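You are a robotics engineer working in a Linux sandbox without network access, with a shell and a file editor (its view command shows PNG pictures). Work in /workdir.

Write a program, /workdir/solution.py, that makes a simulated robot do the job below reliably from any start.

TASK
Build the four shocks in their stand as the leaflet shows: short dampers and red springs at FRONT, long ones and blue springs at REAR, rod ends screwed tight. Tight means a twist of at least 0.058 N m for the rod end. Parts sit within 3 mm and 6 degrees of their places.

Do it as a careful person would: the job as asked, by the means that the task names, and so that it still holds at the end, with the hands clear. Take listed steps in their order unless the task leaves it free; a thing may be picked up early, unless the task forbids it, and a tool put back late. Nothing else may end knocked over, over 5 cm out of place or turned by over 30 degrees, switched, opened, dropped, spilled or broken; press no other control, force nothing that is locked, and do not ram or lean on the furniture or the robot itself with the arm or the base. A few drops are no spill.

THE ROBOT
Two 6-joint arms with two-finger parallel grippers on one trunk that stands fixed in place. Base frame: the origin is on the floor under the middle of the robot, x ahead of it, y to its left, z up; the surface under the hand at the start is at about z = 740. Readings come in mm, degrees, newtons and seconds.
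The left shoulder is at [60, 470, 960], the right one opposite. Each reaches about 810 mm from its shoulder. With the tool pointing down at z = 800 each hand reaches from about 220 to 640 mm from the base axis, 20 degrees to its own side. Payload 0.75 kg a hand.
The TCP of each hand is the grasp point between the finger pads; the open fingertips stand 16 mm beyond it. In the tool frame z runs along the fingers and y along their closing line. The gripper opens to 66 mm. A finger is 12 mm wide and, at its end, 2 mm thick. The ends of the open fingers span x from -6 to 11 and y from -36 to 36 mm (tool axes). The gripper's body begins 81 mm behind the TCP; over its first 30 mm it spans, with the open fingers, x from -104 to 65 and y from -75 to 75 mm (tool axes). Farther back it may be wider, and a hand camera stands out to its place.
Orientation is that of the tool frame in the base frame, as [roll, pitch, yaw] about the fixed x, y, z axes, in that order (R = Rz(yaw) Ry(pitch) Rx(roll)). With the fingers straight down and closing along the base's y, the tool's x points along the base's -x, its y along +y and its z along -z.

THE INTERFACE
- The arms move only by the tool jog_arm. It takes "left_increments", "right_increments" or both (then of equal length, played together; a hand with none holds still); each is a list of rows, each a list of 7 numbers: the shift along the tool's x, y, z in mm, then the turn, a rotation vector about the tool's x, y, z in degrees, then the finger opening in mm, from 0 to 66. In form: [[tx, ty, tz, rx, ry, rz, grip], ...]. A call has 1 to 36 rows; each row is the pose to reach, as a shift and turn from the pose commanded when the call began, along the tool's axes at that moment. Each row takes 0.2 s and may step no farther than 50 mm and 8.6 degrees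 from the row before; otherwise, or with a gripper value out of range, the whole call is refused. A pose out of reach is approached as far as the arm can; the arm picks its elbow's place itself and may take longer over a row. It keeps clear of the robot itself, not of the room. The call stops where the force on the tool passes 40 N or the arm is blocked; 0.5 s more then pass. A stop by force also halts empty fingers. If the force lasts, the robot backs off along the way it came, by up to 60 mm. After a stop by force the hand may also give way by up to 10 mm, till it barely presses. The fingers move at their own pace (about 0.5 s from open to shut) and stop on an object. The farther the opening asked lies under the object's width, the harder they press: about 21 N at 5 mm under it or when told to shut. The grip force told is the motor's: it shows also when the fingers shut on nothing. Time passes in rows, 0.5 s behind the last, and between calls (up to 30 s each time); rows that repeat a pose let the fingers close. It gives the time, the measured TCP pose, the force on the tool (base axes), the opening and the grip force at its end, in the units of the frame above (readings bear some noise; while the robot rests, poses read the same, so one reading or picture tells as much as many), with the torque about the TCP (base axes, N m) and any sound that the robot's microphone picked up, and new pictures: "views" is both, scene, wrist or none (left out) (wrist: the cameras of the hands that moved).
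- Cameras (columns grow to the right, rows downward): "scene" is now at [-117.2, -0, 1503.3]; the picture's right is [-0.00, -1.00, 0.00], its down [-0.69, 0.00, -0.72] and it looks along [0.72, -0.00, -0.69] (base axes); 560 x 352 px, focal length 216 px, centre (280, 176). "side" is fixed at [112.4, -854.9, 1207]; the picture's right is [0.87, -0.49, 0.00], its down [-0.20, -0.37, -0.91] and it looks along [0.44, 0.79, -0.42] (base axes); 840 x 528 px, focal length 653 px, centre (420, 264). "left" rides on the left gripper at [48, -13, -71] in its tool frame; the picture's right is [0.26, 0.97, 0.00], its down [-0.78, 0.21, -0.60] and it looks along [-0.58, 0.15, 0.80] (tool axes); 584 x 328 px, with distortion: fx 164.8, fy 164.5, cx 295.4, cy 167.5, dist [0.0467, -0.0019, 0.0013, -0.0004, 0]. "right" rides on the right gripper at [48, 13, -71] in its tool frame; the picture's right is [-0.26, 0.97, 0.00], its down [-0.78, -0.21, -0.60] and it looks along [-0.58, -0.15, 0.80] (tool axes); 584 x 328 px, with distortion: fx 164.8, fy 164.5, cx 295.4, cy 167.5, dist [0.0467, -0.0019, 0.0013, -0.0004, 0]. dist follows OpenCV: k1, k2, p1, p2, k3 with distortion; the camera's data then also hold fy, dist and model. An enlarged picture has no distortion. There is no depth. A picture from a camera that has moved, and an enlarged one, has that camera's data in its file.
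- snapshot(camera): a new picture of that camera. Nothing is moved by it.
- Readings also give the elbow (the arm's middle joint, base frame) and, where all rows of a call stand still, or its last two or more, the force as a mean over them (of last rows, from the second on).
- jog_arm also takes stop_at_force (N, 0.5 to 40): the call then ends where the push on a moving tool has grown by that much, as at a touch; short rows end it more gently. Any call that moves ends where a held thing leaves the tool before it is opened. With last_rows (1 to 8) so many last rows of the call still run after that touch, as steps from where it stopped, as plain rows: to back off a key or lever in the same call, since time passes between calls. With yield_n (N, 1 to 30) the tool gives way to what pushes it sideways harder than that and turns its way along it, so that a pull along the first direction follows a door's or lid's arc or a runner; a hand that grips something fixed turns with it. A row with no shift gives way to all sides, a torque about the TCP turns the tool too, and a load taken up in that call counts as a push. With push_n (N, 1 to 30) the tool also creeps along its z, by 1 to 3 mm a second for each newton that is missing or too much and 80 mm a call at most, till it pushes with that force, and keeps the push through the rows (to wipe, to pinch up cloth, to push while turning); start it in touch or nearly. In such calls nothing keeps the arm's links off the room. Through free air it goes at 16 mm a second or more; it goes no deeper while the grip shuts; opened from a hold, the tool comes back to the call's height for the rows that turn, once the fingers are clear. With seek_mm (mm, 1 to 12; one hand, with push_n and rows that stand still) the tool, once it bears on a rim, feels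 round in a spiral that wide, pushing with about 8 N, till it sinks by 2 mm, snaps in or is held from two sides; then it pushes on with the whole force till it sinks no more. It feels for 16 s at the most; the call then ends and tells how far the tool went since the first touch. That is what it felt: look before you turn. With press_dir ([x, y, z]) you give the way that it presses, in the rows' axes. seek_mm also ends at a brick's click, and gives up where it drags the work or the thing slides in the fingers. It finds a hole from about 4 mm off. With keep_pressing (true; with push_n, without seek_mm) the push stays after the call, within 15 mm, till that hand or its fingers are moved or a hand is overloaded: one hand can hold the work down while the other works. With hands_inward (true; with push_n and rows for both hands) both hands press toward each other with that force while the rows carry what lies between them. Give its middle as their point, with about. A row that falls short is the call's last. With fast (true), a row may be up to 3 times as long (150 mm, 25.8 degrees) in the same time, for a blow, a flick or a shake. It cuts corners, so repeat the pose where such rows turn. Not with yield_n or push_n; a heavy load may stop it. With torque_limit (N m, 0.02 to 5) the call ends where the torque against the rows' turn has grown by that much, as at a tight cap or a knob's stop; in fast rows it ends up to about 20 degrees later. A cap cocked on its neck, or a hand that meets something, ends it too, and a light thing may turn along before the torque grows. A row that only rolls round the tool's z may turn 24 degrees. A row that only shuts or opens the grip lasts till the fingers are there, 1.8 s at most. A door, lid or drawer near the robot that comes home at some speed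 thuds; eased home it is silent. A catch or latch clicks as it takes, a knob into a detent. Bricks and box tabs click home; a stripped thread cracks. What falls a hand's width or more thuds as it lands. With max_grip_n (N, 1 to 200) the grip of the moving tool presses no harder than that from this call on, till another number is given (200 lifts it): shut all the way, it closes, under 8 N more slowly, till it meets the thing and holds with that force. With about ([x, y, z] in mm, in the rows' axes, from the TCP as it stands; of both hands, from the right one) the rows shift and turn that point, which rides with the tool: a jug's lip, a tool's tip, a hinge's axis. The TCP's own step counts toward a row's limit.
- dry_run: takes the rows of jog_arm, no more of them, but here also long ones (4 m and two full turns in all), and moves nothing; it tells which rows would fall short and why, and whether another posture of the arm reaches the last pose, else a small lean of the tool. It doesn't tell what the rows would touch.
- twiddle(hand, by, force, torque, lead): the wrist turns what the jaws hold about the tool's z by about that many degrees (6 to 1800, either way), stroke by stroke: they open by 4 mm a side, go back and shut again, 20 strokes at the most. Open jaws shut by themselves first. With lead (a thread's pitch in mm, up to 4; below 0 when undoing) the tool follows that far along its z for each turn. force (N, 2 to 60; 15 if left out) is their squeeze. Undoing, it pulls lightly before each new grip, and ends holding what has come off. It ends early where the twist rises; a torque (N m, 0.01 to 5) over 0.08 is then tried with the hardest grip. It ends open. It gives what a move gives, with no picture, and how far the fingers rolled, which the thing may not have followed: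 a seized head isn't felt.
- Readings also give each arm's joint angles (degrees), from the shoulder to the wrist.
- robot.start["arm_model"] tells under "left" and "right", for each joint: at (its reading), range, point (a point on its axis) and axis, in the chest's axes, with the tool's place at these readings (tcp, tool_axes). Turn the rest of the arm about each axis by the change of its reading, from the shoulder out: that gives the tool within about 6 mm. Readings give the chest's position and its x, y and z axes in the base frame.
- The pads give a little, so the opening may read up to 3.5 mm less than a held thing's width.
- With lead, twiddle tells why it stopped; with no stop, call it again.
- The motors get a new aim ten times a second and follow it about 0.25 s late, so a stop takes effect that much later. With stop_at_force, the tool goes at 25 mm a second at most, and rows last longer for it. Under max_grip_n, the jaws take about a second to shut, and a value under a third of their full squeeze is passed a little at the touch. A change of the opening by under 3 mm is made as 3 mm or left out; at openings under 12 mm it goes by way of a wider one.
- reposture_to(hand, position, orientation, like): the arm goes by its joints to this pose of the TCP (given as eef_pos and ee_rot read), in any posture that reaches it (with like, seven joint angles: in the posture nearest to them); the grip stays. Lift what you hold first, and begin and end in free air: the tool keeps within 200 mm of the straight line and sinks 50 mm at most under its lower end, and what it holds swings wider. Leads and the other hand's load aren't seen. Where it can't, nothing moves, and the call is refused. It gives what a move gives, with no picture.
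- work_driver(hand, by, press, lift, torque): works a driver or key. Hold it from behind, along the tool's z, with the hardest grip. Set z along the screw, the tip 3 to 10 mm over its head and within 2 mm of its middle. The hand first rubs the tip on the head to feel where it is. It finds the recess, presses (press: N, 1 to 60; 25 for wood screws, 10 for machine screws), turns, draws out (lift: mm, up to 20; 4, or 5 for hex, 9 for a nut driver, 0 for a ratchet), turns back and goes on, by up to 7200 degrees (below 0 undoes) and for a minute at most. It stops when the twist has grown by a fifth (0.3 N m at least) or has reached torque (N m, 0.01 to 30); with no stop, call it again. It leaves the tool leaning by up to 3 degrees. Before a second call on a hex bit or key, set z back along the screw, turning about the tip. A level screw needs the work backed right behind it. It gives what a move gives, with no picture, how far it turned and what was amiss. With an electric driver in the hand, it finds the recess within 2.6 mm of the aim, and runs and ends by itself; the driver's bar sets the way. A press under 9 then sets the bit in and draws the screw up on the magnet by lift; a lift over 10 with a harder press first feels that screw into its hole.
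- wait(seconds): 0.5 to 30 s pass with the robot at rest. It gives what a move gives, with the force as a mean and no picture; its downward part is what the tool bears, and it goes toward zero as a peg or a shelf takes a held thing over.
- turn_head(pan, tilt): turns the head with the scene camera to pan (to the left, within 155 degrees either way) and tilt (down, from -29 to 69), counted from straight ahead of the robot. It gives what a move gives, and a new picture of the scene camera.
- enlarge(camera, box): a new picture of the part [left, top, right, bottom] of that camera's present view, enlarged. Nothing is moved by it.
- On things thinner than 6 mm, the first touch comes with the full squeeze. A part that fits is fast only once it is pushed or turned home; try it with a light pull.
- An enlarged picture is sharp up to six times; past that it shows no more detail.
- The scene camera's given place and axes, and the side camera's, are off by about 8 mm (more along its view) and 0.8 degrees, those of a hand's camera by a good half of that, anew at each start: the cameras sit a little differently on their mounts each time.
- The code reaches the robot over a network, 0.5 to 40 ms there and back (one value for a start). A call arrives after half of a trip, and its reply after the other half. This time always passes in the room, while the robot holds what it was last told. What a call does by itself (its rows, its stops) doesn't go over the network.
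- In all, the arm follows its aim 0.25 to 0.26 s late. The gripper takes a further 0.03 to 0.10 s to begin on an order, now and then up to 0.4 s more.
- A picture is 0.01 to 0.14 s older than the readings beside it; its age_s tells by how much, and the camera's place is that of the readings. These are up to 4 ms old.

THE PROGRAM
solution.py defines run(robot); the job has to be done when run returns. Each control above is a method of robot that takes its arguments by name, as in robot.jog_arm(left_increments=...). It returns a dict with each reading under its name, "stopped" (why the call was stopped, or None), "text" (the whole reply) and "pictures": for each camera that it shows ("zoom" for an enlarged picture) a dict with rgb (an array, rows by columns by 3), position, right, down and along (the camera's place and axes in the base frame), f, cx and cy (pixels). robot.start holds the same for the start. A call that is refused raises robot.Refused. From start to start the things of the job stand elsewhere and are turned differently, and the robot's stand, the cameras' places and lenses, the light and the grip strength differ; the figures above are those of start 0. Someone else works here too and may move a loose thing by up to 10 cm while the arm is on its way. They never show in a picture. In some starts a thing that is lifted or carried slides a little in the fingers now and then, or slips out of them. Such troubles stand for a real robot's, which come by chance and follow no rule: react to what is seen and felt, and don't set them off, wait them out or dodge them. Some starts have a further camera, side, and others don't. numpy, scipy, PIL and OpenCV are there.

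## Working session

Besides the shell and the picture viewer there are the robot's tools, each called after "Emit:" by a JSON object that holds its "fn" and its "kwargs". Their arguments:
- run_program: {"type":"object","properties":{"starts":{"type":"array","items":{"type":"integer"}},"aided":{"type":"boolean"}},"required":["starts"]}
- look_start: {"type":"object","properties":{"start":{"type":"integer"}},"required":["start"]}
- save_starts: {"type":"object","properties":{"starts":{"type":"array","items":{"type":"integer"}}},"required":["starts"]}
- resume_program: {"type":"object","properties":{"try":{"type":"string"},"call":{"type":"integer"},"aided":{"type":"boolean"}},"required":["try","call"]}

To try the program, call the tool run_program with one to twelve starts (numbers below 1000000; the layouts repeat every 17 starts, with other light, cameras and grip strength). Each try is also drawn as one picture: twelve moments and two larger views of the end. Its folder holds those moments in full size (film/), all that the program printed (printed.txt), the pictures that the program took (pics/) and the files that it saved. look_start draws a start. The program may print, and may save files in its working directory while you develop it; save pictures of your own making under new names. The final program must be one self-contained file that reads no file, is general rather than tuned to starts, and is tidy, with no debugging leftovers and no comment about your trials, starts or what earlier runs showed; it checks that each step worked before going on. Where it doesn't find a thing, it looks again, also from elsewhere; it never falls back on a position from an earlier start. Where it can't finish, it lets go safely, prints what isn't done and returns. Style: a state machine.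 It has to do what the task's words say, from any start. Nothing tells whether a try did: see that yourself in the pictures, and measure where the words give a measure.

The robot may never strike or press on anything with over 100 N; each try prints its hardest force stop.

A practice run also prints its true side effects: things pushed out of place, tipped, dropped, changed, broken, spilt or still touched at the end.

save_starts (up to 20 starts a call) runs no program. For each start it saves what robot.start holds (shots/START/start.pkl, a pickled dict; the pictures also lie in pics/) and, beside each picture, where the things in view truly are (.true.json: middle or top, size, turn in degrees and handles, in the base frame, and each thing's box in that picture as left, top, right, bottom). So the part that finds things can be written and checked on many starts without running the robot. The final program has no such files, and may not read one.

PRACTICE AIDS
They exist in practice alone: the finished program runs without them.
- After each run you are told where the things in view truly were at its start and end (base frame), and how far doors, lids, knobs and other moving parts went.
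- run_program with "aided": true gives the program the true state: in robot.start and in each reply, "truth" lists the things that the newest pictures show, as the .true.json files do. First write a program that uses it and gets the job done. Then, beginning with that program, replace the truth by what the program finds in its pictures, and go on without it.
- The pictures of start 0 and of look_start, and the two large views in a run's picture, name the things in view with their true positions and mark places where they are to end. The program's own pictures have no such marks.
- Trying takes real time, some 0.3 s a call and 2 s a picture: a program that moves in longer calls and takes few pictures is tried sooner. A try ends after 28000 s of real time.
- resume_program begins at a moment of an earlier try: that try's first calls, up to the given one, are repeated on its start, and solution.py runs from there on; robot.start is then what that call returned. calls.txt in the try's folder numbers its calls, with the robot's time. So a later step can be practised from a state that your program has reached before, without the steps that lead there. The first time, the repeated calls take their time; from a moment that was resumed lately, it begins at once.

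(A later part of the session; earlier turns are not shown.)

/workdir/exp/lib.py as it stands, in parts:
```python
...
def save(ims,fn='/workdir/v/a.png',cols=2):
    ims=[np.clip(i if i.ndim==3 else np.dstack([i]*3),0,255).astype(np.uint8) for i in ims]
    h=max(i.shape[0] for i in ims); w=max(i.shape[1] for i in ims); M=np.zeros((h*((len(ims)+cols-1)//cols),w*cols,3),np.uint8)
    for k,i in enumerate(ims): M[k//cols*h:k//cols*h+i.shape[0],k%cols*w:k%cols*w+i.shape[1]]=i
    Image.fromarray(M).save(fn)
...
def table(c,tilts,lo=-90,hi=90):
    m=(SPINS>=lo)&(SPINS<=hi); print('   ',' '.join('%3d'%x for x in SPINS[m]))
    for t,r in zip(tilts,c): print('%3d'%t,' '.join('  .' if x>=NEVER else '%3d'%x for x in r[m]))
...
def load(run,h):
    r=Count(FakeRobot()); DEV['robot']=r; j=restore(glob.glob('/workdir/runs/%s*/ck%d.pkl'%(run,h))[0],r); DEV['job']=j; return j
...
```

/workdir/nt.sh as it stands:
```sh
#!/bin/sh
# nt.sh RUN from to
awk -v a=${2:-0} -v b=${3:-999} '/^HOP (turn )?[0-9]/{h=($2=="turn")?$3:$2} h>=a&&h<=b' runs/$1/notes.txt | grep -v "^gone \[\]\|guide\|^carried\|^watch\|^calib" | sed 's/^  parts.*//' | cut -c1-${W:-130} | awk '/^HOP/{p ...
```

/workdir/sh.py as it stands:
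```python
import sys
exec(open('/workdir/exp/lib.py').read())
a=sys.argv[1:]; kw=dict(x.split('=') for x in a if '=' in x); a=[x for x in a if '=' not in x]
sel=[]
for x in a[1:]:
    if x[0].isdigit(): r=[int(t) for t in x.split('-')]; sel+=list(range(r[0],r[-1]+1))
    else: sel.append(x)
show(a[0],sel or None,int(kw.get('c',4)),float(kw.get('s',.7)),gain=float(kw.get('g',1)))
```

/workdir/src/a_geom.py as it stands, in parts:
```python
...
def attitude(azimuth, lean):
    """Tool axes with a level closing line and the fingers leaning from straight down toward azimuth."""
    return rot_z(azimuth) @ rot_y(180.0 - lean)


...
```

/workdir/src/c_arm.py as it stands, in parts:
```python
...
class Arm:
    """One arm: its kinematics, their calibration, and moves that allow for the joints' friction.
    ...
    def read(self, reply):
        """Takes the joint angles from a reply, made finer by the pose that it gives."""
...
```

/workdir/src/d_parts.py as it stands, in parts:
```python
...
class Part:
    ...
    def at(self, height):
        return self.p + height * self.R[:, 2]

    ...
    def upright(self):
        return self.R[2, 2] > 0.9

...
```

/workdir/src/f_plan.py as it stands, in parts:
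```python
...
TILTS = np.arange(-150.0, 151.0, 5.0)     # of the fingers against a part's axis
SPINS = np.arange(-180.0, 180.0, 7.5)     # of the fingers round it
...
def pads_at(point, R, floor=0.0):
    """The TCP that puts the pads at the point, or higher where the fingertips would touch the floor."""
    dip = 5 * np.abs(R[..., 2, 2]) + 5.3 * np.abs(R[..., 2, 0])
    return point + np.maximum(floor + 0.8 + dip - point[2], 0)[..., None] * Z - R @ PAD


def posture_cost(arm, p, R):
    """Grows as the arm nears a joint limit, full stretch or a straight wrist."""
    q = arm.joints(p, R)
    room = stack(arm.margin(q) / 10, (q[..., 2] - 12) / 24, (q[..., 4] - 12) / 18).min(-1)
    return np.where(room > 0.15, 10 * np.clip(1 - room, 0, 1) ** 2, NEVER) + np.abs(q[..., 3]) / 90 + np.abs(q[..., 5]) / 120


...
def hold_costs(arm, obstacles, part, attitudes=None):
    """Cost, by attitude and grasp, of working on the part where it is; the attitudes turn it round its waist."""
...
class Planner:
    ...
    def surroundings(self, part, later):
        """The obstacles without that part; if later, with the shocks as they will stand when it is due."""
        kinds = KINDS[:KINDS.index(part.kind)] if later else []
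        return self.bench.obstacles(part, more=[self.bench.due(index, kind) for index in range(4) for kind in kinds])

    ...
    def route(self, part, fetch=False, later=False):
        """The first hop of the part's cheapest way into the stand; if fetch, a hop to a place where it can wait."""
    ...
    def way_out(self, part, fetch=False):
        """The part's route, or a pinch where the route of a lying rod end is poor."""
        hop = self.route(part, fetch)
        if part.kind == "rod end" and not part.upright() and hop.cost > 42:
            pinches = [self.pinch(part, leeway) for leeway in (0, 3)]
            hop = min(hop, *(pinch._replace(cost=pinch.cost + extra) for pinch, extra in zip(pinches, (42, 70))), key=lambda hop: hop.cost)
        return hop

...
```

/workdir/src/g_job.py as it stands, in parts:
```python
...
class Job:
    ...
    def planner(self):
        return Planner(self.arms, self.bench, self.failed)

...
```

```bash
cd /workdir
W=110 ./nt.sh 037_start11 0 99 | cut -c1-620
```

```text
gone ['short damper']; search 6 [('short damper', 1)]; 
HOP 1 D(628,275) L -71/45>-52/45#2 c8 @149; sight 0.90 0.87 (0.3,-0.7,-0.2) (0,0,0); TROUBLE pick something is in the way of the long damper; search 4 []; 
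HOP 2 D(598,184) L -39/60>-22/60#2 c20 @231; sight 0.89 0.85 (1.1,-0.4,-0.3) (0,0,0); grip 1.0 18.1; gauge 0.99 0.98 (-1.6,0.2,0.3) (-0.6,0.4,12.6); gauge 0.98 0.94 (-0.4,-0.6,0.3) (0,0,1.1); depth 14.4 22:(0.5,-0.2,2.1)(0,-0.7,-14.4); check 0.93 0.88 (1.3,2.2,-1.4) (-0.6,0.3,0); 
HOP 3 D(627,275) L -32/60>-15/60#1 c42 @291; sight 0.91 0.87 (0.5,0.3,-0.2) (0,0,0); grip 1.1 18.1; gauge 0.99 0.94 (-0.9,0.7,1.1) (0,-0.4,2.7); depth 14.1 23:(-0.2,0.2,2.3)(0.3,0.2,-14.1); check 0.95 0.82 (1.6,2.8,-1.8) (-0.8,0.3,0); 
HOP 4 D(505,-21) R 0/35>0/35#3 c2 @347; sight 0.87 0.87 (0.7,-0.3,-0.4) (0,0,0); grip 0.74 18.1; gauge 0.99 0.99 (1.3,0.1,0.4) (0.1,-1.6,-5.1); depth 15.0 28:(-0.5,-0.3,2.1)(5.2,-2.0,-15.0); check 0.88 0.94 (-0.1,0.4,-0.4) (-0.1,0.1,0); 
HOP 5 d(639,320) L -62/30>-45/30#0 c2 @408; sight 0.77 0.79 (0.7,0.6,-0.1) (0,0.0,0); grip 0.33 18.1; gauge 0.89 0.98 (0.2,0.2,0.7) (-0.4,-0.1,1.4); depth 13.9 22:(-2.2,-0.7,1.6)(2.7,-0.3,-13.9); check 0.88 0.77 (-0.5,-0.1,-0.1) (-0.3,0.5,0); 
HOP 6 d(613,229) L -32/40>-15/40#1 c14 @461; sight 0.70 0.80 (0.4,-0.3,-0.1) (0,0.0,0); grip 1.6 18.1; gauge 0.96 0.91 (0.2,0.3,0.6) (-0.2,-0.7,-10.3); gauge 1.00 0.92 (0.3,-0.6,-0.2) (0,-0.4,0.4); depth 14.5 21:(-0.6,-0.4,1.4)(0.5,0.2,-14.5); check 0.87 0.85 (-0.4,-0.2,-0.3) (-0.2,0.8,0); 
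HOP 7 S(362,68) R 60/25>23/25#2 c1 @520; sight 0.96 0.94 (0.2,0,0.2) (0,0,0); grip 0.48 23.8; gauge 0.90 0.94 (-0.3,0.1,1.4) (0.4,-1.0,0); depth 48.0 24:(1.1,0,1.1)(0.9,0,-21.4); check 0.91 0.90 (-0.5,0,-1.0) (0.1,-0.6,0); 
HOP 8 s(397,123) L -83/30>-45/30#0 c2 @575; sight 1.00 1.0 (-0.2,0.4,-0.1) (0,0,0); grip 2.5 23.2; gauge 0.97 0.97 (1.3,-1.7,1.9) (-1.2,-1.0,0); depth 36.4 23:(0.6,-0.1,1.7)(0.3,0.2,-21.3); check 0.85 0.83 (-0.7,0.6,-0.7) (-0.2,-0.9,0); 
HOP 9 s(456,287) L -142/45>-15/45#1 c4 @632; sight 1.00 1.0 (0,0.1,0.2) (0,0,0); grip 0.56 23.8; gauge 0.96 0.94 (0.7,0,1.1) (0,-0.2,0); depth 36.2 22:(-0.8,-0.2,-0.2)(-1.0,-0.4,-23.8); check 0.88 0.81 (-1.5,-0.3,0.1) (0,-0.1,0); 
HOP 10 S(432,200) L -37/10>-60/10(355,0) c13 @688; sight 1.00 1.0 (-0.2,-0.1,-0.1) (0,0,0); grip 0.69 23.8; gauge 1.00 1.0 (-0.4,-0.8,0.9) (-0.4,0.9,0.1); depth -0.85 14:(-0.5,-0.8,1.1)(2.6,-0.9,0.9); check 1.00 1.0 (0.2,-0.8,-0.6) (0.1,0.1,0); 
HOP 11 S(355,0) R 60/20>38/20#3 c1 @731; sight 0.97 0.97 (0.1,0,-0.3) (0,0,0); grip 0.48 23.8; gauge 0.90 0.92 (0.4,0.4,0.5) (0.7,-1.3,0); depth 49.5 23:(0.1,-0.6,2.0)(0.3,-0.8,-23.0); check 0.89 0.86 (-0.7,-0.1,-1.1) (0,-0.1,0); 
HOP 12 c(552,-262) R 23/20>38/20#3 c2 @786; sight 0.92 0.98 (-0.2,0.2,0.2) (0,0,0.8); grip 0.56 23.4; gauge 0.69 0.90 (0.2,-0.1,0) (-1.5,0.2,0); depth 17.6 25:(0.9,-0.3,2.1)(3.7,-0.7,-17.6); check 0.79 0.92 (-0.1,-0.1,-0.3) (0.1,-0.4,0); 
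HOP 13 c(355,-156) R 99/25>38/25#2 c3 @840; sight 0.95 1.0 (-0.1,-0.7,0.1) (0,0.0,-0.9); grip 0.53 23.8; gauge 0.76 0.88 (-0.2,-0.2,-1.2) (-0.1,0.5,0); depth 17.0 23:(-0.3,-0.4,1.6)(2.5,0.3,-17.0); check 0.77 0.92 (0.4,-0.5,-0.3) (-0.3,-0.3,0); 
HOP 14 c(580,-150) R 90/35>15/35#1 c3 @892; sight 0.95 1.0 (0.1,-0.9,0.1) (0,0,0.1); grip 0.65 23.2; gauge 0.72 0.94 (-0.3,0.1,-0.7) (0.5,0.7,0); depth 17.5 24:(-0.4,-0.4,0.4)(2.1,-0.8,-17.5); check 0.78 0.92 (0.3,0.3,0) (-0.3,-0.4,0); search 4 []; search 4 []; 
```

```bash
cd /workdir; head -8 runs/037_start11/notes.txt | cut -c1-400; cat > /tmp/t.py <<'E'
exec(open('/workdir/exp/lib.py').read())
for h in (1,15):
    job=load('037_start11',h); b=job.bench; P=job.planner()
    c=[p for p in b.loose if p.kind=='cup' and p.p[0]>590][0]; print(c.p,c.upright(), b.stand[0], b.leaflet[0].middle, b.boards)
    print(P.route(c,later=True).cost, P.way_out(c,fetch=True).cost)
    for A in job.arms:
        hc=hold_costs(A,P.surroundings(c,False),c)[0]; print(A.side,hc.min(), TILTS[np.unravel_index(hc.argmin(),hc.shape)[0]],SPINS[np.unravel_index(hc.argmin(),hc.shape)[1]])
        R=attitude(SPINS,TILTS[:,None]); pc=posture_cost(A,pads_at(c.at(c.waist),R),R); print(pc.min())
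        if h==1: table(pc[(TILTS>=10)&(TILTS<=75)],TILTS[(TILTS>=10)&(TILTS<=75)],-100,100); table(hc[(TILTS>=10)&(TILTS<=75)],TILTS[(TILTS>=10)&(TILTS<=75)],-100,100) if A.side=='right' else 0
E
python3 /tmp/t.py
```

```text
calibrated 10 (-0.5,-0.2,0.1,2.0,-0.2,0.3) (1.1,-1.8,2.2)
calibrated 9 (0.2,-0.2,0.1,-0.7,-3.5,2.7) (-11.1,0.9,0.9)
gone []
gone []
gone ['short damper']
search 6 [('short damper', 1)]
  parts d(613,229,60) D(599,183,68) c(607,-5,7) e(467,-313,26) c(581,-150,7) e(475,-355,26) c(552,-262,7) c(355,-156,6) e(460,-272,26) S(362,68,36) s(456,287,28) S(432,200,36) s(397,123,28) e_(561,-216,4) D(628,275,68)
HOP 1 D(628,275) L -71/45>-52/45#2 c8 @149
[607.34  -5.08   0.03] True [505.34 -49.8   25.76] [812.12  28.39   0.  ] {13.8: <__main__.Slab object at 0x7fb75ff9d2b0>, 22.0: <__main__.Slab object at 0x7fb772d06490>}
1001.6522292432506 1013.7040835311581
right 1000.0 -150.0 -180.0
5.103436573938227
    -97 -90 -82 -75 -67 -60 -52 -45 -37 -30 -22 -15  -7   0   7  15  22  30  37  45  52  60  67  75  82  90  97
 10   .   .   .   .   .   .   .   .   .   .   .   .   .   .   .   .   .   .   .   .   .   .   .   .   .   .   .
 15   .   .   .   .   .   .   .   .   .   .   .   .   .   .   .   .   .   .   .   .   .   .   .   .   .   .   .
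 20   .   .   .   .   .   .   .   .   .   .   .   .   .   .   .   .   .   .   .   .   .   .   .   .   .   .   .
 25   .   .   .   .   .   .   .   .   .   .   .   .   .   .   .   .   .   .   .   .   .   .   .   .   .   .   .
 30   .   .   .   .   .   .   .   .   .   .   .   .   .   .   .   .   .   .   .   .   .   .   .   .   .   .   .
 35   .   .   .   .   .   .   .   .   .   .   .   .   .   .   .   .   .   .   .   .   .   .   .   .   .   .   .
 40   .   .   .   .   .   .   .   .   .   .   .   .   .   .   .   .   .   .   .   .   .   .   .   .   .   .   .
 45   .   .   .   .   .   .   .   .   .   .   .   .   .   .   .   .   .   6   5   5   7   .   .   .   .   .   .
 50   .   .   .   .   .   .   .   .   .   .   .   .   .   .   .   .   7   6   .   .   5   8   .   .   .   .   .
 55   .   .   .   .   .   .   .   .   .   .   .   .   .   .   .   .   6   .   .   .   .   7   .   .   .   .   .
 60   .   .   .   .   .   .   .   .   .   .   .   .   .   .   .   .   7   .   .   .   .   7   .   .   .   .   .
 65   .   .   .   .   .   .   .   .   .   .   .   .   .   .   .   .   8   6   9   9   7   .   .   .   .   .   .
 70   .   .   .   .   .   .   .   .   .   .   .   .   .   .   .   .   .   9   8   8   9   .   .   .   .   .   .
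 75   .   .   .   .   .   .   .   .   .   .   .   .   .   .   .   .   .   .   .   .   .   .   .   .   .   .   .
    -97 -90 -82 -75 -67 -60 -52 -45 -37 -30 -22 -15  -7   0   7  15  22  30  37  45  52  60  67  75  82  90  97
 10   .   .   .   .   .   .   .   .   .   .   .   .   .   .   .   .   .   .   .   .   .   .   .   .   .   .   .
 15   .   .   .   .   .   .   .   .   .   .   .   .   .   .   .   .   .   .   .   .   .   .   .   .   .   .   .
 20   .   .   .   .   .   .   .   .   .   .   .   .   .   .   .   .   .   .   .   .   .   .   .   .   .   .   .
 25   .   .   .   .   .   .   .   .   .   .   .   .   .   .   .   .   .   .   .   .   .   .   .   .   .   .   .
 30   .   .   .   .   .   .   .   .   .   .   .   .   .   .   .   .   .   .   .   .   .   .   .   .   .   .   .
 35   .   .   .   .   .   .   .   .   .   .   .   .   .   .   .   .   .   .   .   .   .   .   .   .   .   .   .
 40   .   .   .   .   .   .   .   .   .   .   .   .   .   .   .   .   .   .   .   .   .   .   .   .   .   .   .
 45   .   .   .   .   .   .   .   .   .   .   .   .   .   .   .   .   .   .   .   .   .   .   .   .   .   .   .
 50   .   .   .   .   .   .   .   .   .   .   .   .   .   .   .   .   .   .   .   .   .   .   .   .   .   .   .
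 55   .   .   .   .   .   .   .   .   .   .   .   .   .   .   .   .   .   .   .   .   .   .   .   .   .   .   .
 60   .   .   .   .   .   .   .   .   .   .   .   .   .   .   .   .   .   .   .   .   .   .   .   .   .   .   .
 65   .   .   .   .   .   .   .   .   .   .   .   .   .   .   .   .   .   .   .   .   .   .   .   .   .   .   .
 70   .   .   .   .   .   .   .   .   .   .   .   .   .   .   .   .   .   .   .   .   .   .   .   .   .   .   .
 75   .   .   .   .   .   .   .   .   .   .   .   .   .   .   .   .   .   .   .   .   .   .   .   .   .   .   .
left 1000.0 -150.0 -180.0
10.354885794008995
    -97 -90 -82 -75 -67 -60 -52 -45 -37 -30 -22 -15  -7   0   7  15  22  30  37  45  52  60  67  75  82  90  97
 10   .   .   .   .   .   .   .   .   .   .   .   .   .   .   .   .   .   .   .   .   .   .   .   .   .   .   .
 15   .   .   .   .   .   .   .   .   .   .   .   .   .   .   .   .   .   .   .   .   .   .   .   .   .   .   .
 20   .   .   .   .   .   .   .   .   .   .   .   .   .   .   .   .   .   .   .   .   .   .   .   .   .   .   .
 25   .   .   .   .   .   .   .   .   .   .   .   .   .   .   .   .   .   .   .   .   .   .   .   .   .   .   .
 30   .   .   .   .   .   .   .   .   .   .   .   .   .   .   .   .   .   .   .   .   .   .   .   .   .   .   .
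 35   .   .   .   .   .   .   .   .   .   .   .   .   .   .   .   .   .   .   .   .   .   .   .   .   .   .   .
 40   .   .   .   .   .   .   .   .   .   .   .   .   .   .   .   .   .   .   .   .   .   .   .   .   .   .   .
 45   .   .   .   .   .   .   .   .   .   .   .   .   .   .   .   .   .   .   .   .   .   .   .   .   .   .   .
 50   .   .   .   .   .   .   .   .   .   .   .   .   .   .   .   .   .   .   .   .   .   .   .   .   .   .   .
 55   .   .   .   .   .   .   .   .   .   .   .   .   .   .   .   .   .   .   .   .   .   .   .   .   .   .   .
 60   .   .   .   .   .   .   .   .   .   .   .   .   .   .   .   .   .   .   .   .   .   .   .   .   .   .   .
 65   .   .   .   .   .   .   .   .  10   .   .   .   .   .   .   .   .   .   .   .   .   .   .   .   .   .   .
 70   .   .   .   .   .   .   .   .   .   .   .   .   .   .   .   .   .   .   .   .   .   .   .   .   .   .   .
 75   .   .   .   .   .   .   .   .   .   .   .   .   .   .   .   .   .   .   .   .   .   .   .   .   .   .   .
[607.21  -5.07   0.17] True [505.34 -49.8   25.76] [812.12  28.39   0.  ] {13.8: <__main__.Slab object at 0x7fb772df4210>, 22.0: <__main__.Slab object at 0x7fb772df42f0>}
1001.5920696244955 1013.6853939213037
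right 1000.0 -150.0 -180.0
4.8783970036684705
left 1000.0 -150.0 -180.0
10.360759296971755
```

```bash
cd /workdir; W=90 ./nt.sh 037_start12 0 99 | grep -n "TROUBLE" | cut -c1-520 | head -24
```

```text
28:HOP 27 e_(349,-137) R 146/-40>-60/55(290,-140) c23 @1943; sight 0.99 0.99 (-0.2,-0.2,-0.7) (0,0,1.0); grip 0.22 12.3; gauge 1.0 1.0 (-2.0,0.3,-0.5) (-2.3,2.5,1.5); depth -32.6 22:(1.1,-0.9,1.8)(6.1,-3.5,32.6); gauge 1.0 1.0 (-0.2,0.3,0.1) (0.4,0.7,1.7); depth -36.0 12:(6.0,-5.2,36.0); gauge 1.0 0.98 (-0.9,-0.5,0) (-0.6,2.6,2.1); depth -40.0 15:(6.9,-7.3,40.0); gauge 1.0 0.94 (-0.4,0.2,0.1) (-0.4,1.2,2.5); TROUBLE place the right arm was held up: it fell short; 
30:HOP 28 e_(350,-146) R 59/-40>-60/55(290,-140) c24 @2093; sight 0.93 0.98 (0.1,-0.2,-0.6) (0,0,0.8); grip 0.52 12.5; gauge 1.0 1.0 (-2.4,0.6,-0.8) (-2.8,2.9,2.1); depth -31.3 33:(0.7,-0.6,2.0)(7.1,-3.9,31.3); gauge 1.0 1.0 (0,0,0) (0,0.2,0.7); TROUBLE place the right arm was held up: it fell short; 
32:HOP 29 e_(349,-147) R 58/-40>-60/55(290,-140) c24 @2196; sight 0.94 0.98 (-0.2,0,-0.4) (0,0,-0.9); grip 0.58 12.3; gauge 1.0 1.0 (-2.3,0.5,-0.8) (-1.4,3.4,-7.2); depth -37.1 32:(0.4,0,2.1)(8.4,-4.7,37.1); gauge 1.0 1.0 (0,0,0) (-0.6,0.2,5.1); depth -36.4 14:(7.7,-5.6,36.4); gauge 1.0 0.98 (0.1,0.3,0.1) (2.0,-0.1,7.5); TROUBLE place the right arm was held up: it fell short; 
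34:HOP 30 e_(350,-146) R 55/-40>-60/55(290,-140) c25 @2321; sight 0.95 0.98 (0.2,0,-0.6) (0,0,1.2); grip 0.64 12.5; gauge 1.0 1.0 (-1.2,0.4,-0.4) (0.1,1.6,1.8); depth -32.1 42:(0.2,0.2,1.6)(7.6,-5.8,32.1); gauge 1.0 0.99 (-0.4,0.2,-0.1) (3.0,2.9,6.7); TROUBLE place the right arm was held up: it fell short; 
36:HOP 31 e_(352,-145) R 53/-40>-60/55(290,-140) c27 @2431; sight 0.93 0.98 (0.1,-0.2,-0.7) (0,0,0.9); grip 0.86 12.3; gauge 1.0 1.0 (-1.0,0,1.3) (-1.0,0.5,1.0); depth -32.7 36:(-0.2,-0.5,2.0)(6.5,-3.1,32.7); gauge 1.0 1.0 (-0.1,0.2,0.1) (-0.2,0,1.2); TROUBLE place the right arm was held up: it fell short; 
38:HOP 32 e_(351,-145) R 62/-40>-60/55(290,-140) c24 @2539; sight 0.92 0.99 (0.1,-0.2,-0.6) (0,0,0.8); grip 0.67 12.5; gauge 1.0 1.0 (-0.6,0.4,0.1) (-2.5,-1.1,2.1); depth -27.6 37:(0.1,-0.1,1.6)(5.2,-3.1,27.6); gauge 1.0 1.0 (0,-0.1,0) (1.0,0.4,0); depth -28.5 12:(4.0,-4.5,28.5); gauge 1.0 0.97 (-0.1,0.2,0.1) (1.5,0.7,1.2); depth -30.6 16:(4.1,-4.9,30.6); gauge 1.0 0.97 (-0.2,0.2,0) (0.7,0.2,4.6); TROUBLE place the right arm was held up: it fell short; 
40:HOP 33 e_(351,-146) R 51/-40>-60/55(290,-140) c32 @2692; sight 0.96 0.99 (0.2,-0.1,-0.7) (0,0,1.0); grip 0.12 12.3; gauge 1.0 1.0 (-2.4,1.7,-0.8) (0.2,3.2,-11.3); depth -34.5 45:(0.4,-0.4,2.0)(10.1,-4.4,34.5); gauge 1.0 1.0 (-0.1,0.1,0) (0.6,0.4,-6.8); TROUBLE place the right arm was held up: it fell short; 
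42:HOP 34 e_(351,-146) R 57/-40>-60/55(290,-140) c25 @2808; sight 0.94 0.99 (0,0,-0.5) (0,0,0.6); grip 0.38 12.5; gauge 1.0 1.0 (-0.8,1.3,-0.6) (2.9,0.5,-13.7); depth -32.7 39:(0,-0.8,1.8)(8.4,-2.4,32.7); gauge 1.0 1.0 (0.1,-0.3,0.1) (-1.7,-1.3,-2.4); depth -31.0 16:(7.1,-0.7,31.0); gauge 1.0 1.0 (-0.1,0.2,-0.2) (1.4,0.6,-6.0); TROUBLE place the right arm was held up: it fell short; 
44:HOP 35 e_(350,-146) R 51/-40>-60/55(290,-140) c33 @2940; sight 0.96 0.98 (0.1,-0.2,-0.6) (0,0,1.0); grip 1.3 12.3; gauge 1.0 0.99 (-1.2,0,-0.4) (-0.6,1.4,1.6); depth -33.4 48:(-0.2,0,0.9)(7.9,-2.4,33.4); gauge 1.0 0.96 (-0.1,0.3,0.3) (0.2,0.4,3.8); TROUBLE place the right arm was held up: it fell short; 
46:HOP 36 e_(350,-148) R 54/-40>-60/55(290,-140) c25 @3056; sight 0.94 0.99 (-0.3,0.6,0.1) (0,0,0.9); grip 2.1 12.3; gauge 1.0 0.99 (-2.2,0.9,-0.5) (-1.8,2.8,2.0); depth -32.2 35:(1.2,-0.5,1.8)(8.4,-4.9,32.2); gauge 1.0 1.0 (-0.3,0.5,0.1) (2.0,1.2,1.8); depth -35.8 14:(8.5,-7.5,35.8); gauge 1.0 0.99 (-0.1,-0.4,0) (-2.4,1.3,10.7); TROUBLE place the right arm was held up: it fell short; 
48:HOP 37 e_(349,-149) R 57/-40>-60/55(290,-140) c24 @3184; sight 0.93 0.98 (-0.2,-0.2,-0.5) (0,0,-0.3); grip 0.64 12.5; gauge 1.0 0.99 (-1.3,0.9,-0.2) (-0.7,0.8,2.5); depth -35.6 36:(-0.3,-0.5,0.3)(6.5,-1.0,35.6); gauge 1.0 1.0 (0.2,-0.5,-0.1) (0,-0.4,0.7); depth -33.6 18:(6.4,-0.2,33.6); gauge 1.00 0.99 (-0.4,0.5,0) (3.0,1.6,-4.4); TROUBLE place the right arm was held up: it fell short; 
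50:HOP 38 e_(352,-144) R 53/-40>-60/55(290,-140) c28 @3316; sight 0.94 0.99 (0.2,-0.1,-0.7) (0,0,1.1); grip 0.86 12.3; gauge 1.0 1.0 (-2.4,0.6,-0.9) (-2.1,3.0,2.1); depth -34.0 34:(1.2,-0.3,2.4)(7.4,-3.7,34.0); gauge 1.0 0.99 (-0.1,0.4,0.1) (1.3,1.1,0.9); depth -38.3 15:(6.8,-4.6,38.3); gauge 1.0 0.99 (0,0,-0.3) (4.0,1.4,-7.3); TROUBLE place the right arm was held up: it fell short; 
52:HOP 39 e_(351,-146) R 56/-40>-60/55(290,-140) c25 @3437; sight 0.94 0.98 (0.2,0,-0.7) (0,0,1.0); grip 0.56 12.3; gauge 1.0 1.0 (-2.3,0.4,-0.8) (-2.4,3.4,1.8); depth -33.8 29:(-0.7,-0.4,0.5)(7.0,-4.9,33.8); gauge 1.0 0.98 (-0.3,0.8,0.2) (1.2,0.8,2.0); depth -38.1 10:(7.3,-6.2,38.1); gauge 1.0 0.99 (-0.1,-0.4,-0.2) (-1.9,0.3,-11.6); depth -37.8 14:(7.1,-6.7,37.8); gauge 1.0 1.0 (0,0,-0.3) (3.3,0.2,6.3); TROUBLE place the right arm was held up: it fell short; 
54:HOP 40 e_(351,-146) R 58/-40>-60/55(290,-140) c25 @3578; sight 0.93 0.98 (0.1,0.3,-0.3) (0,0,-0.4); grip 0.45 12.5; gauge 1.0 1.0 (-2.7,2.6,0.1) (0.9,2.4,2.5); TROUBLE place the right arm was held up: it fell short; 
56:HOP 41 e_(351,-145) R 54/-40>-60/55(290,-140) c25 @3667; sight 0.95 0.98 (0.2,-0.2,-0.7) (0,0,1.0); grip 0.58 12.5; gauge 1.0 1.0 (-1.1,0.7,-0.6) (-2.3,0.8,1.6); depth -30.0 64:(0,-0.5,2.4)(6.2,-4.2,30.0); gauge 1.0 1.0 (-0.1,0.2,0.1) (2.0,0.2,2.4); depth -32.3 14:(5.3,-4.5,32.3); gauge 1.0 0.94 (0,-0.1,0.1) (-2.2,-0.3,-16.1); TROUBLE place the right arm was held up: it fell short; 
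58:HOP 42 e_(351,-146) R 53/-40>-60/55(290,-140) c27 @3797; sight 0.95 0.99 (0.1,-0.2,-0.6) (0,0,0.9); grip 1.3 12.2; gauge 1.0 1.0 (-2.3,0.9,-0.7) (-2.0,2.7,1.9); depth -30.5 36:(-0.1,-0.4,1.8)(7.8,-4.6,30.5); gauge 1.0 1.0 (-0.1,0.2,0.1) (0.9,0.7,1.4); depth -34.8 13:(6.8,-5.3,34.8); gauge 1.0 0.98 (0,0.3,0.1) (1.9,0.7,-6.7); TROUBLE place the right arm was held up: it fell short; 
60:HOP 43 e_(350,-146) R 60/-40>-60/55(290,-140) c24 @3925; sight 0.92 0.98 (0,-0.1,-0.5) (0,0,-0.3); grip 0.61 13.1; gauge 1.0 1.0 (-1.0,1.6,0.1) (-0.2,-0.8,1.8); depth -30.1 46:(0.8,-0.2,2.0)(6.6,-1.0,30.1); gauge 1.0 1.0 (-0.2,0.4,-0.1) (4.3,1.8,2.8); TROUBLE place the right arm was held up: it fell short; 
```

```bash
cd /workdir; for s in 3 6 7 8 9 12; do echo "== $s"; grep -A1 "^screwed" runs/037_start$s/notes.txt | grep -v "^--" | awk '/^screwed/{printf "%s: ",$0; next} {n=split($0,a,"|"); s=""; for(i=(n>3?n-3:1);i<=n;i++) s=s a[i] "|"; print s}' | sed 's/ e[0-9.]*//g'; grep "^seated" runs/037_start$s/notes.txt | tr '\n' ';'; echo; done
```

```text
== 3
screwed 24 2 :  79>-7 g12.5/12.5 t-2,1,-1,0,0,0,0 | 79>-7 g7.2/7.2 t0,-5,-1,-1,1,1,3 | 79>-0 g12.7/12.5 t5,3,6,7,12,17 MET | 83>49 g8.4/8.4 t11,7,9,7,14 MET|
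screwed 24 2 :  4>-82 g12.5/12.5 t-4,-6,-2,-4,-8,-6,0 | 4>-82 g6.8/6.8 t-8,-9,-4,-9,-1,-3,1 | 4>-81 g12.5/12.5 t-6,3,-2,2,6,13,15 MET | 5>-1 g7.4/7.6 t19 MET|
screwed 25 2 :  86>0 g9.3/9.3 t-5,-10,-2,-3,-10,-6,-1 | 86>1 g13.5/12.7 t-1,2,4,5,10,9,12 | 87>47 g9.1/9.3 t6,10,14 MET | 51>46 g8.2/8.0 t15 MET|
seated 0.98 0.91 (0.4,0.0,-0.5) 0.39;seated 0.97 0.90 (0.1,-0.6,0.1) 0.63;seated 0.94 0.92 (0.1,-0.0,-0.3) 0.73;
== 6
screwed 24 2 :  79>-7 g12.7/12.7 t-2,-1,1,1,6,-1,3 | 79>-7 g7.0/6.8 t-5,2,-3,2,3,5,8 | 79>-0 g12.7/12.7 t4,9,11,8,7,18 MET | 83>69 g7.3/7.0 t11,19 MET|
screwed 24 2 :  -4>-90 g12.7/12.4 t-4,-1,-3,-1,-1,-4,2 | -4>-90 g6.8/6.8 t-4,-8,-7,-4,0,0,7 | -4>-69 g12.7/12.7 t1,9,7,9,20 MET | -65>-89 g12.7/12.7 t12,9,11,16 MET|
seated 0.99 1.0 (0.0,-0.0,-0.6) 0.39;seated 0.95 0.90 (-0.1,-0.5,0.2) 0.54;
== 7
screwed 25 2 :  86>0 g6.9/6.9 t-4,-2,-5,-4,0,9,5 | 86>1 g12.7/12.7 t0,3,7,11,13,12,12 | 87>61 g7.0/7.1 t11,16 MET | 65>60 g6.9/6.9 t21 MET|
screwed 1 2 :    26>1 g13.2/12.5 t17 MET | 87>74 g6.9/6.9 t11,17 MET|
screwed 47 0 :  4>-82 g7.7/7.6 t3,-2,-3,-4,-4,-6,0 | 4>-82 g7.4/7.3 t-5,-3,-2,-3,1,-1,2 | 4>-82 g8.3/7.7 t-7,0,-4,-11,-3,-1,2 | 4>-82 g13.2/7.3 t1,0,2,-1,-4,-1,-1|
screwed 12 2 :  4>-82 g12.6/12.6 t-2,2,0,8,7,11,4 | 4>-82 g8.4/8.0 t3,7,5,5,7,3,9 | 4>-61 g13.2/13.0 t7,7,11,11,15 MET | -57>-63 g12.7/12.7 t17 MET|
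screwed 25 2 :  4>-82 g6.9/6.9 t-3,-4,0,-2,-4,-2,3 | 4>-82 g12.5/12.5 t2,2,0,8,10,9,10 | 4>-21 g7.0/7.0 t13,15 MET | -17>-23 g6.9/7.0 t17 MET|
screwed 24 2 :  86>0 g12.6/12.5 t-4,-1,1,2,0,2,7 | 86>0 g7.1/7.0 t-7,-2,-3,1,-1,-2,7 | 86>1 g12.6/12.6 t-1,3,5,7,4,12,16 MET | 87>67 g7.6/7.6 t12,11,15 MET|
seated 0.55 0.52 (1.4,-3.6,-2.2) 1.7;seated 0.73 0.49 (-6.0,-2.7,2.0) 3.8;seated 0.98 0.99 (0.2,0.0,-0.7) 0.69;seated 0.03 0.02 (-1.5,-2.1,7.3) 0.18;seated 0.03 0.15 (-18.2,10.3,-1.6) 11.2;seated 0.94 0.79 (-0.2,-0.4,1.0) 0.36;seated 0.95 0.86 (-0.2,-0.7,0.4) 1.3;seated 0.95 0.80 (0.2,-0.4,-0.4) 0.34;seated 0.99 0.86 (-0.2,0.8,0.1) 0.69;
== 8
screwed 25 2 :  86>0 g7.1/7.1 t-4,-4,-3,-5,-7,-2,-3 | 86>1 g12.6/12.6 t2,1,4,8,7,7,15 MET | 87>48 g7.5/7.5 t11,12,13,13,13,14 MET | 52>46 g7.1/7.1 t18 MET|
screwed 1 2 :    90>49 g7.5/7.5 t6,13,14 MET | 53>48 g7.1/7.5 t16 MET|
screwed 25 2 :  86>1 g7.1/6.8 t-10,-8,-2,-2,-7,-4,-4 | 87>1 g12.6/12.6 t-2,3,4,1,-3,5,-1 | 87>47 g7.5/7.1 t3,10,17 MET | 51>45 g7.1/7.1 t15 MET|
screwed 24 2 :  -4>-90 g12.6/12.6 t3,4,5,6,3,4,5 | -4>-90 g6.8/6.8 t-4,-2,-3,-2,0,1,4 | -4>-16 g12.6/12.9 t31 MET | -12>-17 g12.9/12.9 t34 MET|
screwed 24 2 :  4>-82 g12.6/12.6 t-3,-2,-3,2,2,1,3 | 4>-82 g6.8/6.8 t-8,-5,-1,-4,2,-1,4 | 4>-61 g12.6/12.6 t5,5,8,13,15 MET | -57>-75 g12.6/12.6 t13,12,19 MET|
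seated 0.59 0.54 (1.8,2.7,-0.3) 1.6;seated 0.76 0.48 (-4.0,-0.8,2.9) 2.4;seated 1.0 1.0 (0.2,0.2,-0.3) 0.67;seated 0.97 0.93 (0.3,0.4,-0.4) 0.63;seated 0.96 0.93 (-0.1,0.4,-0.1) 0.88;seated 1.0 0.96 (-0.2,-0.4,-0.1) 0.42;seated 0.95 0.87 (0.1,-0.4,-0.2) 0.50;
== 9
screwed 25 2 :  87>0 g6.9/6.9 t-8,-5,-5,-2,-1,-3,-5 | 86>1 g12.5/12.5 t-1,3,8,7,4,3,9 | 87>48 g7.7/7.5 t12,12,20 MET | 52>46 g6.9/7.0 t15 MET|
screwed 25 2 :  86>1 g6.9/6.9 t-12,-8,-5,-3,-5,1,2 | 87>1 g12.6/12.6 t0,5,0,8,6,5,4 | 87>74 g7.2/7.0 t15 MET | 78>60 g7.3/7.3 t8,6,14 MET|
screwed 24 2 :  -4>-89 g12.6/12.5 t-2,-5,1,-4,0,1,7 | -3>-90 g7.0/6.9 t-8,-3,-1,-1,2,1,3 | -4>-89 g12.5/12.5 t1,6,8,10,10,14,20 MET | -3>-9 g7.5/7.4 t15 MET|
screwed 24 2 :  4>-82 g12.5/12.5 t-3,-2,1,2,6,5,5 | 4>-82 g7.0/7.0 t1,0,-4,0,0,11,6 | 4>-62 g12.6/12.6 t6,11,13,13,16 MET | -58>-63 g12.6/12.6 t20 MET|
seated 0.98 0.81 (-0.1,-0.4,-0.0) 1.3;seated 0.96 0.83 (-0.3,0.3,0.2) 1.0;seated 0.94 0.91 (-0.2,-0.4,-0.0) 1.1;seated 0.94 0.99 (-0.2,-0.6,-0.5) 0.41;
== 12
screwed 24 2 :  86>0 g12.7/12.5 t-2,-2,1,1,-1,-3,5 | 86>0 g7.0/7.0 t-5,-2,3,1,4,3,7 | 86>21 g12.7/12.7 t-3,4,6,10,19 MET | 25>19 g12.5/12.5 t15 MET|
screwed 24 2 :  -4>-90 g12.5/12.5 t-8,-6,-4,-5,-5,-1,-2 | -4>-89 g7.2/7.0 t-3,-6,-7,-4,2,10,6 | -3>-83 g12.7/12.7 t-1,0,3,11,13,22 MET | 0>-13 g7.2/7.0 t10,19 MET|
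screwed 24 2 :  86>0 g12.5/12.5 t-3,3,4,4,5,5,9 | 86>0 g7.6/7.4 t-4,-5,-4,-1,-2,7,-1 | 86>33 g12.7/12.7 t0,6,9,15 MET | 37>32 g12.7/12.7 t18 MET|
screwed 25 2 :  -4>-90 g8.4/8.0 t-4,-7,-4,-5,-2,6,1 | -4>-89 g12.5/12.5 t-3,-1,7,8,9,11,20 MET | -3>-49 g7.8/7.8 t10,12,4,12,8,7,15 MET | -45>-64 g8.0/7.8 t14,11,18 MET|
seated 0.97 0.99 (0.2,-0.1,-0.6) 0.30;seated 0.96 0.99 (0.1,-0.2,-0.4) 0.46;seated 0.95 0.88 (-0.0,-0.1,0.1) 1.0;seated 0.97 0.88 (0.3,-0.3,-0.1) 0.73;
```

```bash
cd /workdir; W=100 ./nt.sh 037_start7 0 99 | grep -v "^HOP [0-9]* [dDsS]" | sed 's/screwed \([0-9]* [0-9]\) ;[^;]*;/screwed \1;/g' | grep -n "TROUBLE\|turn\|seated 0.0\|seated 0.5" | cut -c1-800; echo; W=100 ./nt.sh 037_start8 0 99 | sed 's/screwed \([0-9]* [0-9]\) ;[^;]*;/screwed \1;/g' | grep "TROUBLE\|turn\|seated 0.0\|seated 0.5" | cut -c1-800; grep -A1 "^screwed 47" runs/037_start7/notes.txt | sed 's/ e[0-9.]*//g; s/[0-9-]*>[0-9-]* //g; s/ t[^|]*,/ /g'
```

```text
8:HOP 15 e(526,-295) R -6/30>90/30#3 c5 @894; sight 1.0 1.0 (0.3,0.4,-0.6) (0,0,-4.4); grip 0.68 12.5; gauge 0.99 0.96 (-0.6,-1.0,0.8) (1.5,0.6,6.6); depth 2.1 17:(-0.3,-0.3,0.8)(2.0,1.0,-2.1); first (1.5,-0.8,-0.6) 12.5; screwed 25 2; seated 0.55 0.52 (1.4,-3.6,-2.2) 1.7; seated 0.73 0.49 (-6.0,-2.7,2.0) 3.8; screwed 1 2; seated 0.98 0.99 (0.2,0,-0.7) 0.69; 
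9:HOP 17 e_(358,-207) R 42/-40>-45/55(290,-70) c20 @1106; sight 0.98 0.98 (-0.1,0,-0.5) (0,0,1.8); grip 0.54 12.3; gauge 1.0 0.89 (-1.5,1.0,-0.4) (1.7,0.3,0.5); TROUBLE place the right arm was held up: it fell short; 
11:HOP 18 e_(417,-142) R 60/45>30/-40(290,-140) c24 @1198; sight 0.00 0.00 (0,-12.0,-1.3) (-68.1,-62.3,-35.0); TROUBLE pick the rod end is not where it was; search 4 []; 
13:HOP 20 e(290,-139) L -60/30>8/30#1 c2 @1321; sight 0.96 1.0 (-0.3,0.2,-0.2) (0,0,5.1); grip 2.9 12.6; gauge 0.94 0.87 (0.9,4.2,-1.3) (1.6,0,2.4); depth 1.3 16:(-0.2,0.2,1.8)(2.1,0.7,-1.3); first (0.4,0,0.4) 12.6; TROUBLE screw the rod end is not between the fingers; 
14:HOP turn 21 e(505,78) L 98/25>8/25#1 c1 @1370; seated 0.03 0.02 (-1.5,-2.1,7.3) 0.18; seated 0.03 0.15 (-18.2,10.3,-1.6) 11.2; search 2 []; 
21:HOP 29 e(290,-139) L -45/35>0/35#2 c2 @2442; sight 0.98 1.0 (0.1,0,-0.4) (0,0,-1.6); TROUBLE pick something is in the way of the rod end; search 4 []; 

HOP 18 e(542,-166) R -41/35>90/35#3 c3 @914; sight 1.0 1.0 (0.3,-0.6,-0.5) (0,0,1.3); grip 0.40 12.6; gauge 1.0 1.0 (0.6,-0.9,0.6) (2.0,0.1,6.7); depth 1.6 15:(0.2,-0.5,2.0)(1.5,-0.1,-1.6); first (1.3,0.3,-0.4) 12.6; screwed 25 2; seated 0.59 0.54 (1.8,2.7,-0.3) 1.6; seated 0.76 0.48 (-4.0,-0.8,2.9) 2.4; TROUBLE screw the rod end is not between the fingers; 
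HOP turn 20 e(501,-34) R -116/35>90/35#3 c1 @1115; seated 1.0 1.0 (0.2,0.2,-0.3) 0.67; screwed 1 2; seated 0.97 0.93 (0.3,0.4,-0.4) 0.63; 
screwed 47 0 
   g7.0/6.9 t-2 | g12.6/12.6 t-6 | g6.9/6.9 t-4 | g12.6/12.6 t-5 | g6.9/6.9 t-5 | g12.6/12.6 t-1 | g6.9/6.9 t1 | g12.6/12.6 t-3 | g6.9/6.9 t-3 | g12.6/12.6 t-4 | g6.9/6.9 t-5 | g12.6/12.5 t-1 | g6.9/6.9 t0 | g12.6/12.6 t-4 | g6.9/6.9 t-7 | g12.6/12.6 t-1 | g6.9/6.9 t-2 | g12.6/12.5 t-4 | g7.0/7.0 t0 | g7.0/6.9 -3 | g6.9/6.9 2 | g7.1/7.1 -8 | g6.9/6.9 -6 | g6.9/6.9 -2 | g7.0/6.9 0 | g7.3/7.3 -1 | g7.1/7.1 -2 | g13.7/13.6 0 | g13.9/13.9 3 | g7.6/7.4 -3 | g7.6/7.3 -7 | g7.8/7.6 -3 | g13.9/13.9 6 | g13.9/13.9 -1 | g13.7/13.7 -4 | g8.3/7.7 1 | g8.0/7.7 -4 | g7.7/7.6 -3 | g7.6/7.4 -5 | g6.9/6.9 -5 | g13.7/13.7 -3 | g8.0/7.7 -3 | g7.7/7.6 -1 | g7.0/7.0 5 | g7.7/7.6 0 | g7.4/7.3 2 | g8.3/7.7 2 | g13.2/7.3 -1
```

View /workdir/start0/pics/000_side.png

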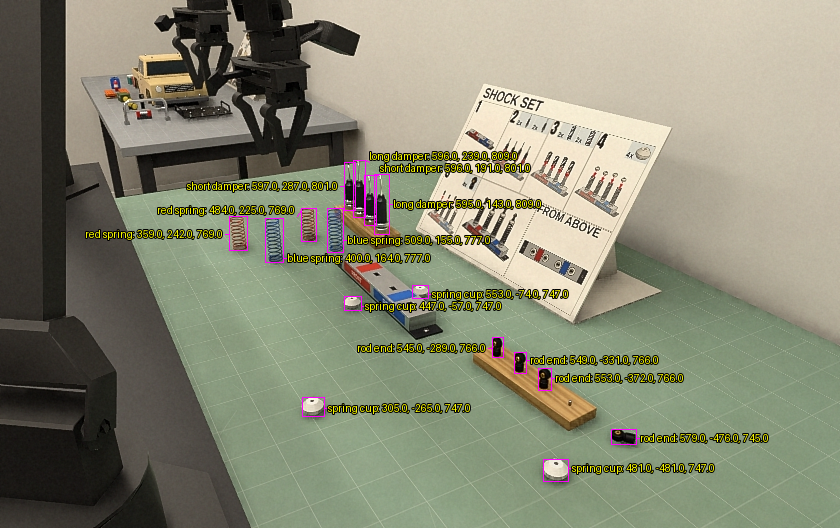

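```bash
cd /workdir; python3 sh.py 037_start7 h15_seated h21_seated c=4 s=.62; cp v/a.png v/b.png; python3 sh.py 037_start8 h18_seated c=4 s=.62; python3 -c "
from PIL import Image
a=Image.open('v/b.png');b=Image.open('v/a.png');c=Image.new('RGB',(a.width,a.height+b.height));c.paste(a,(0,0));c.paste(b,(0,a.height));c.save('v/a.png')"
```

```text
(no output)
```

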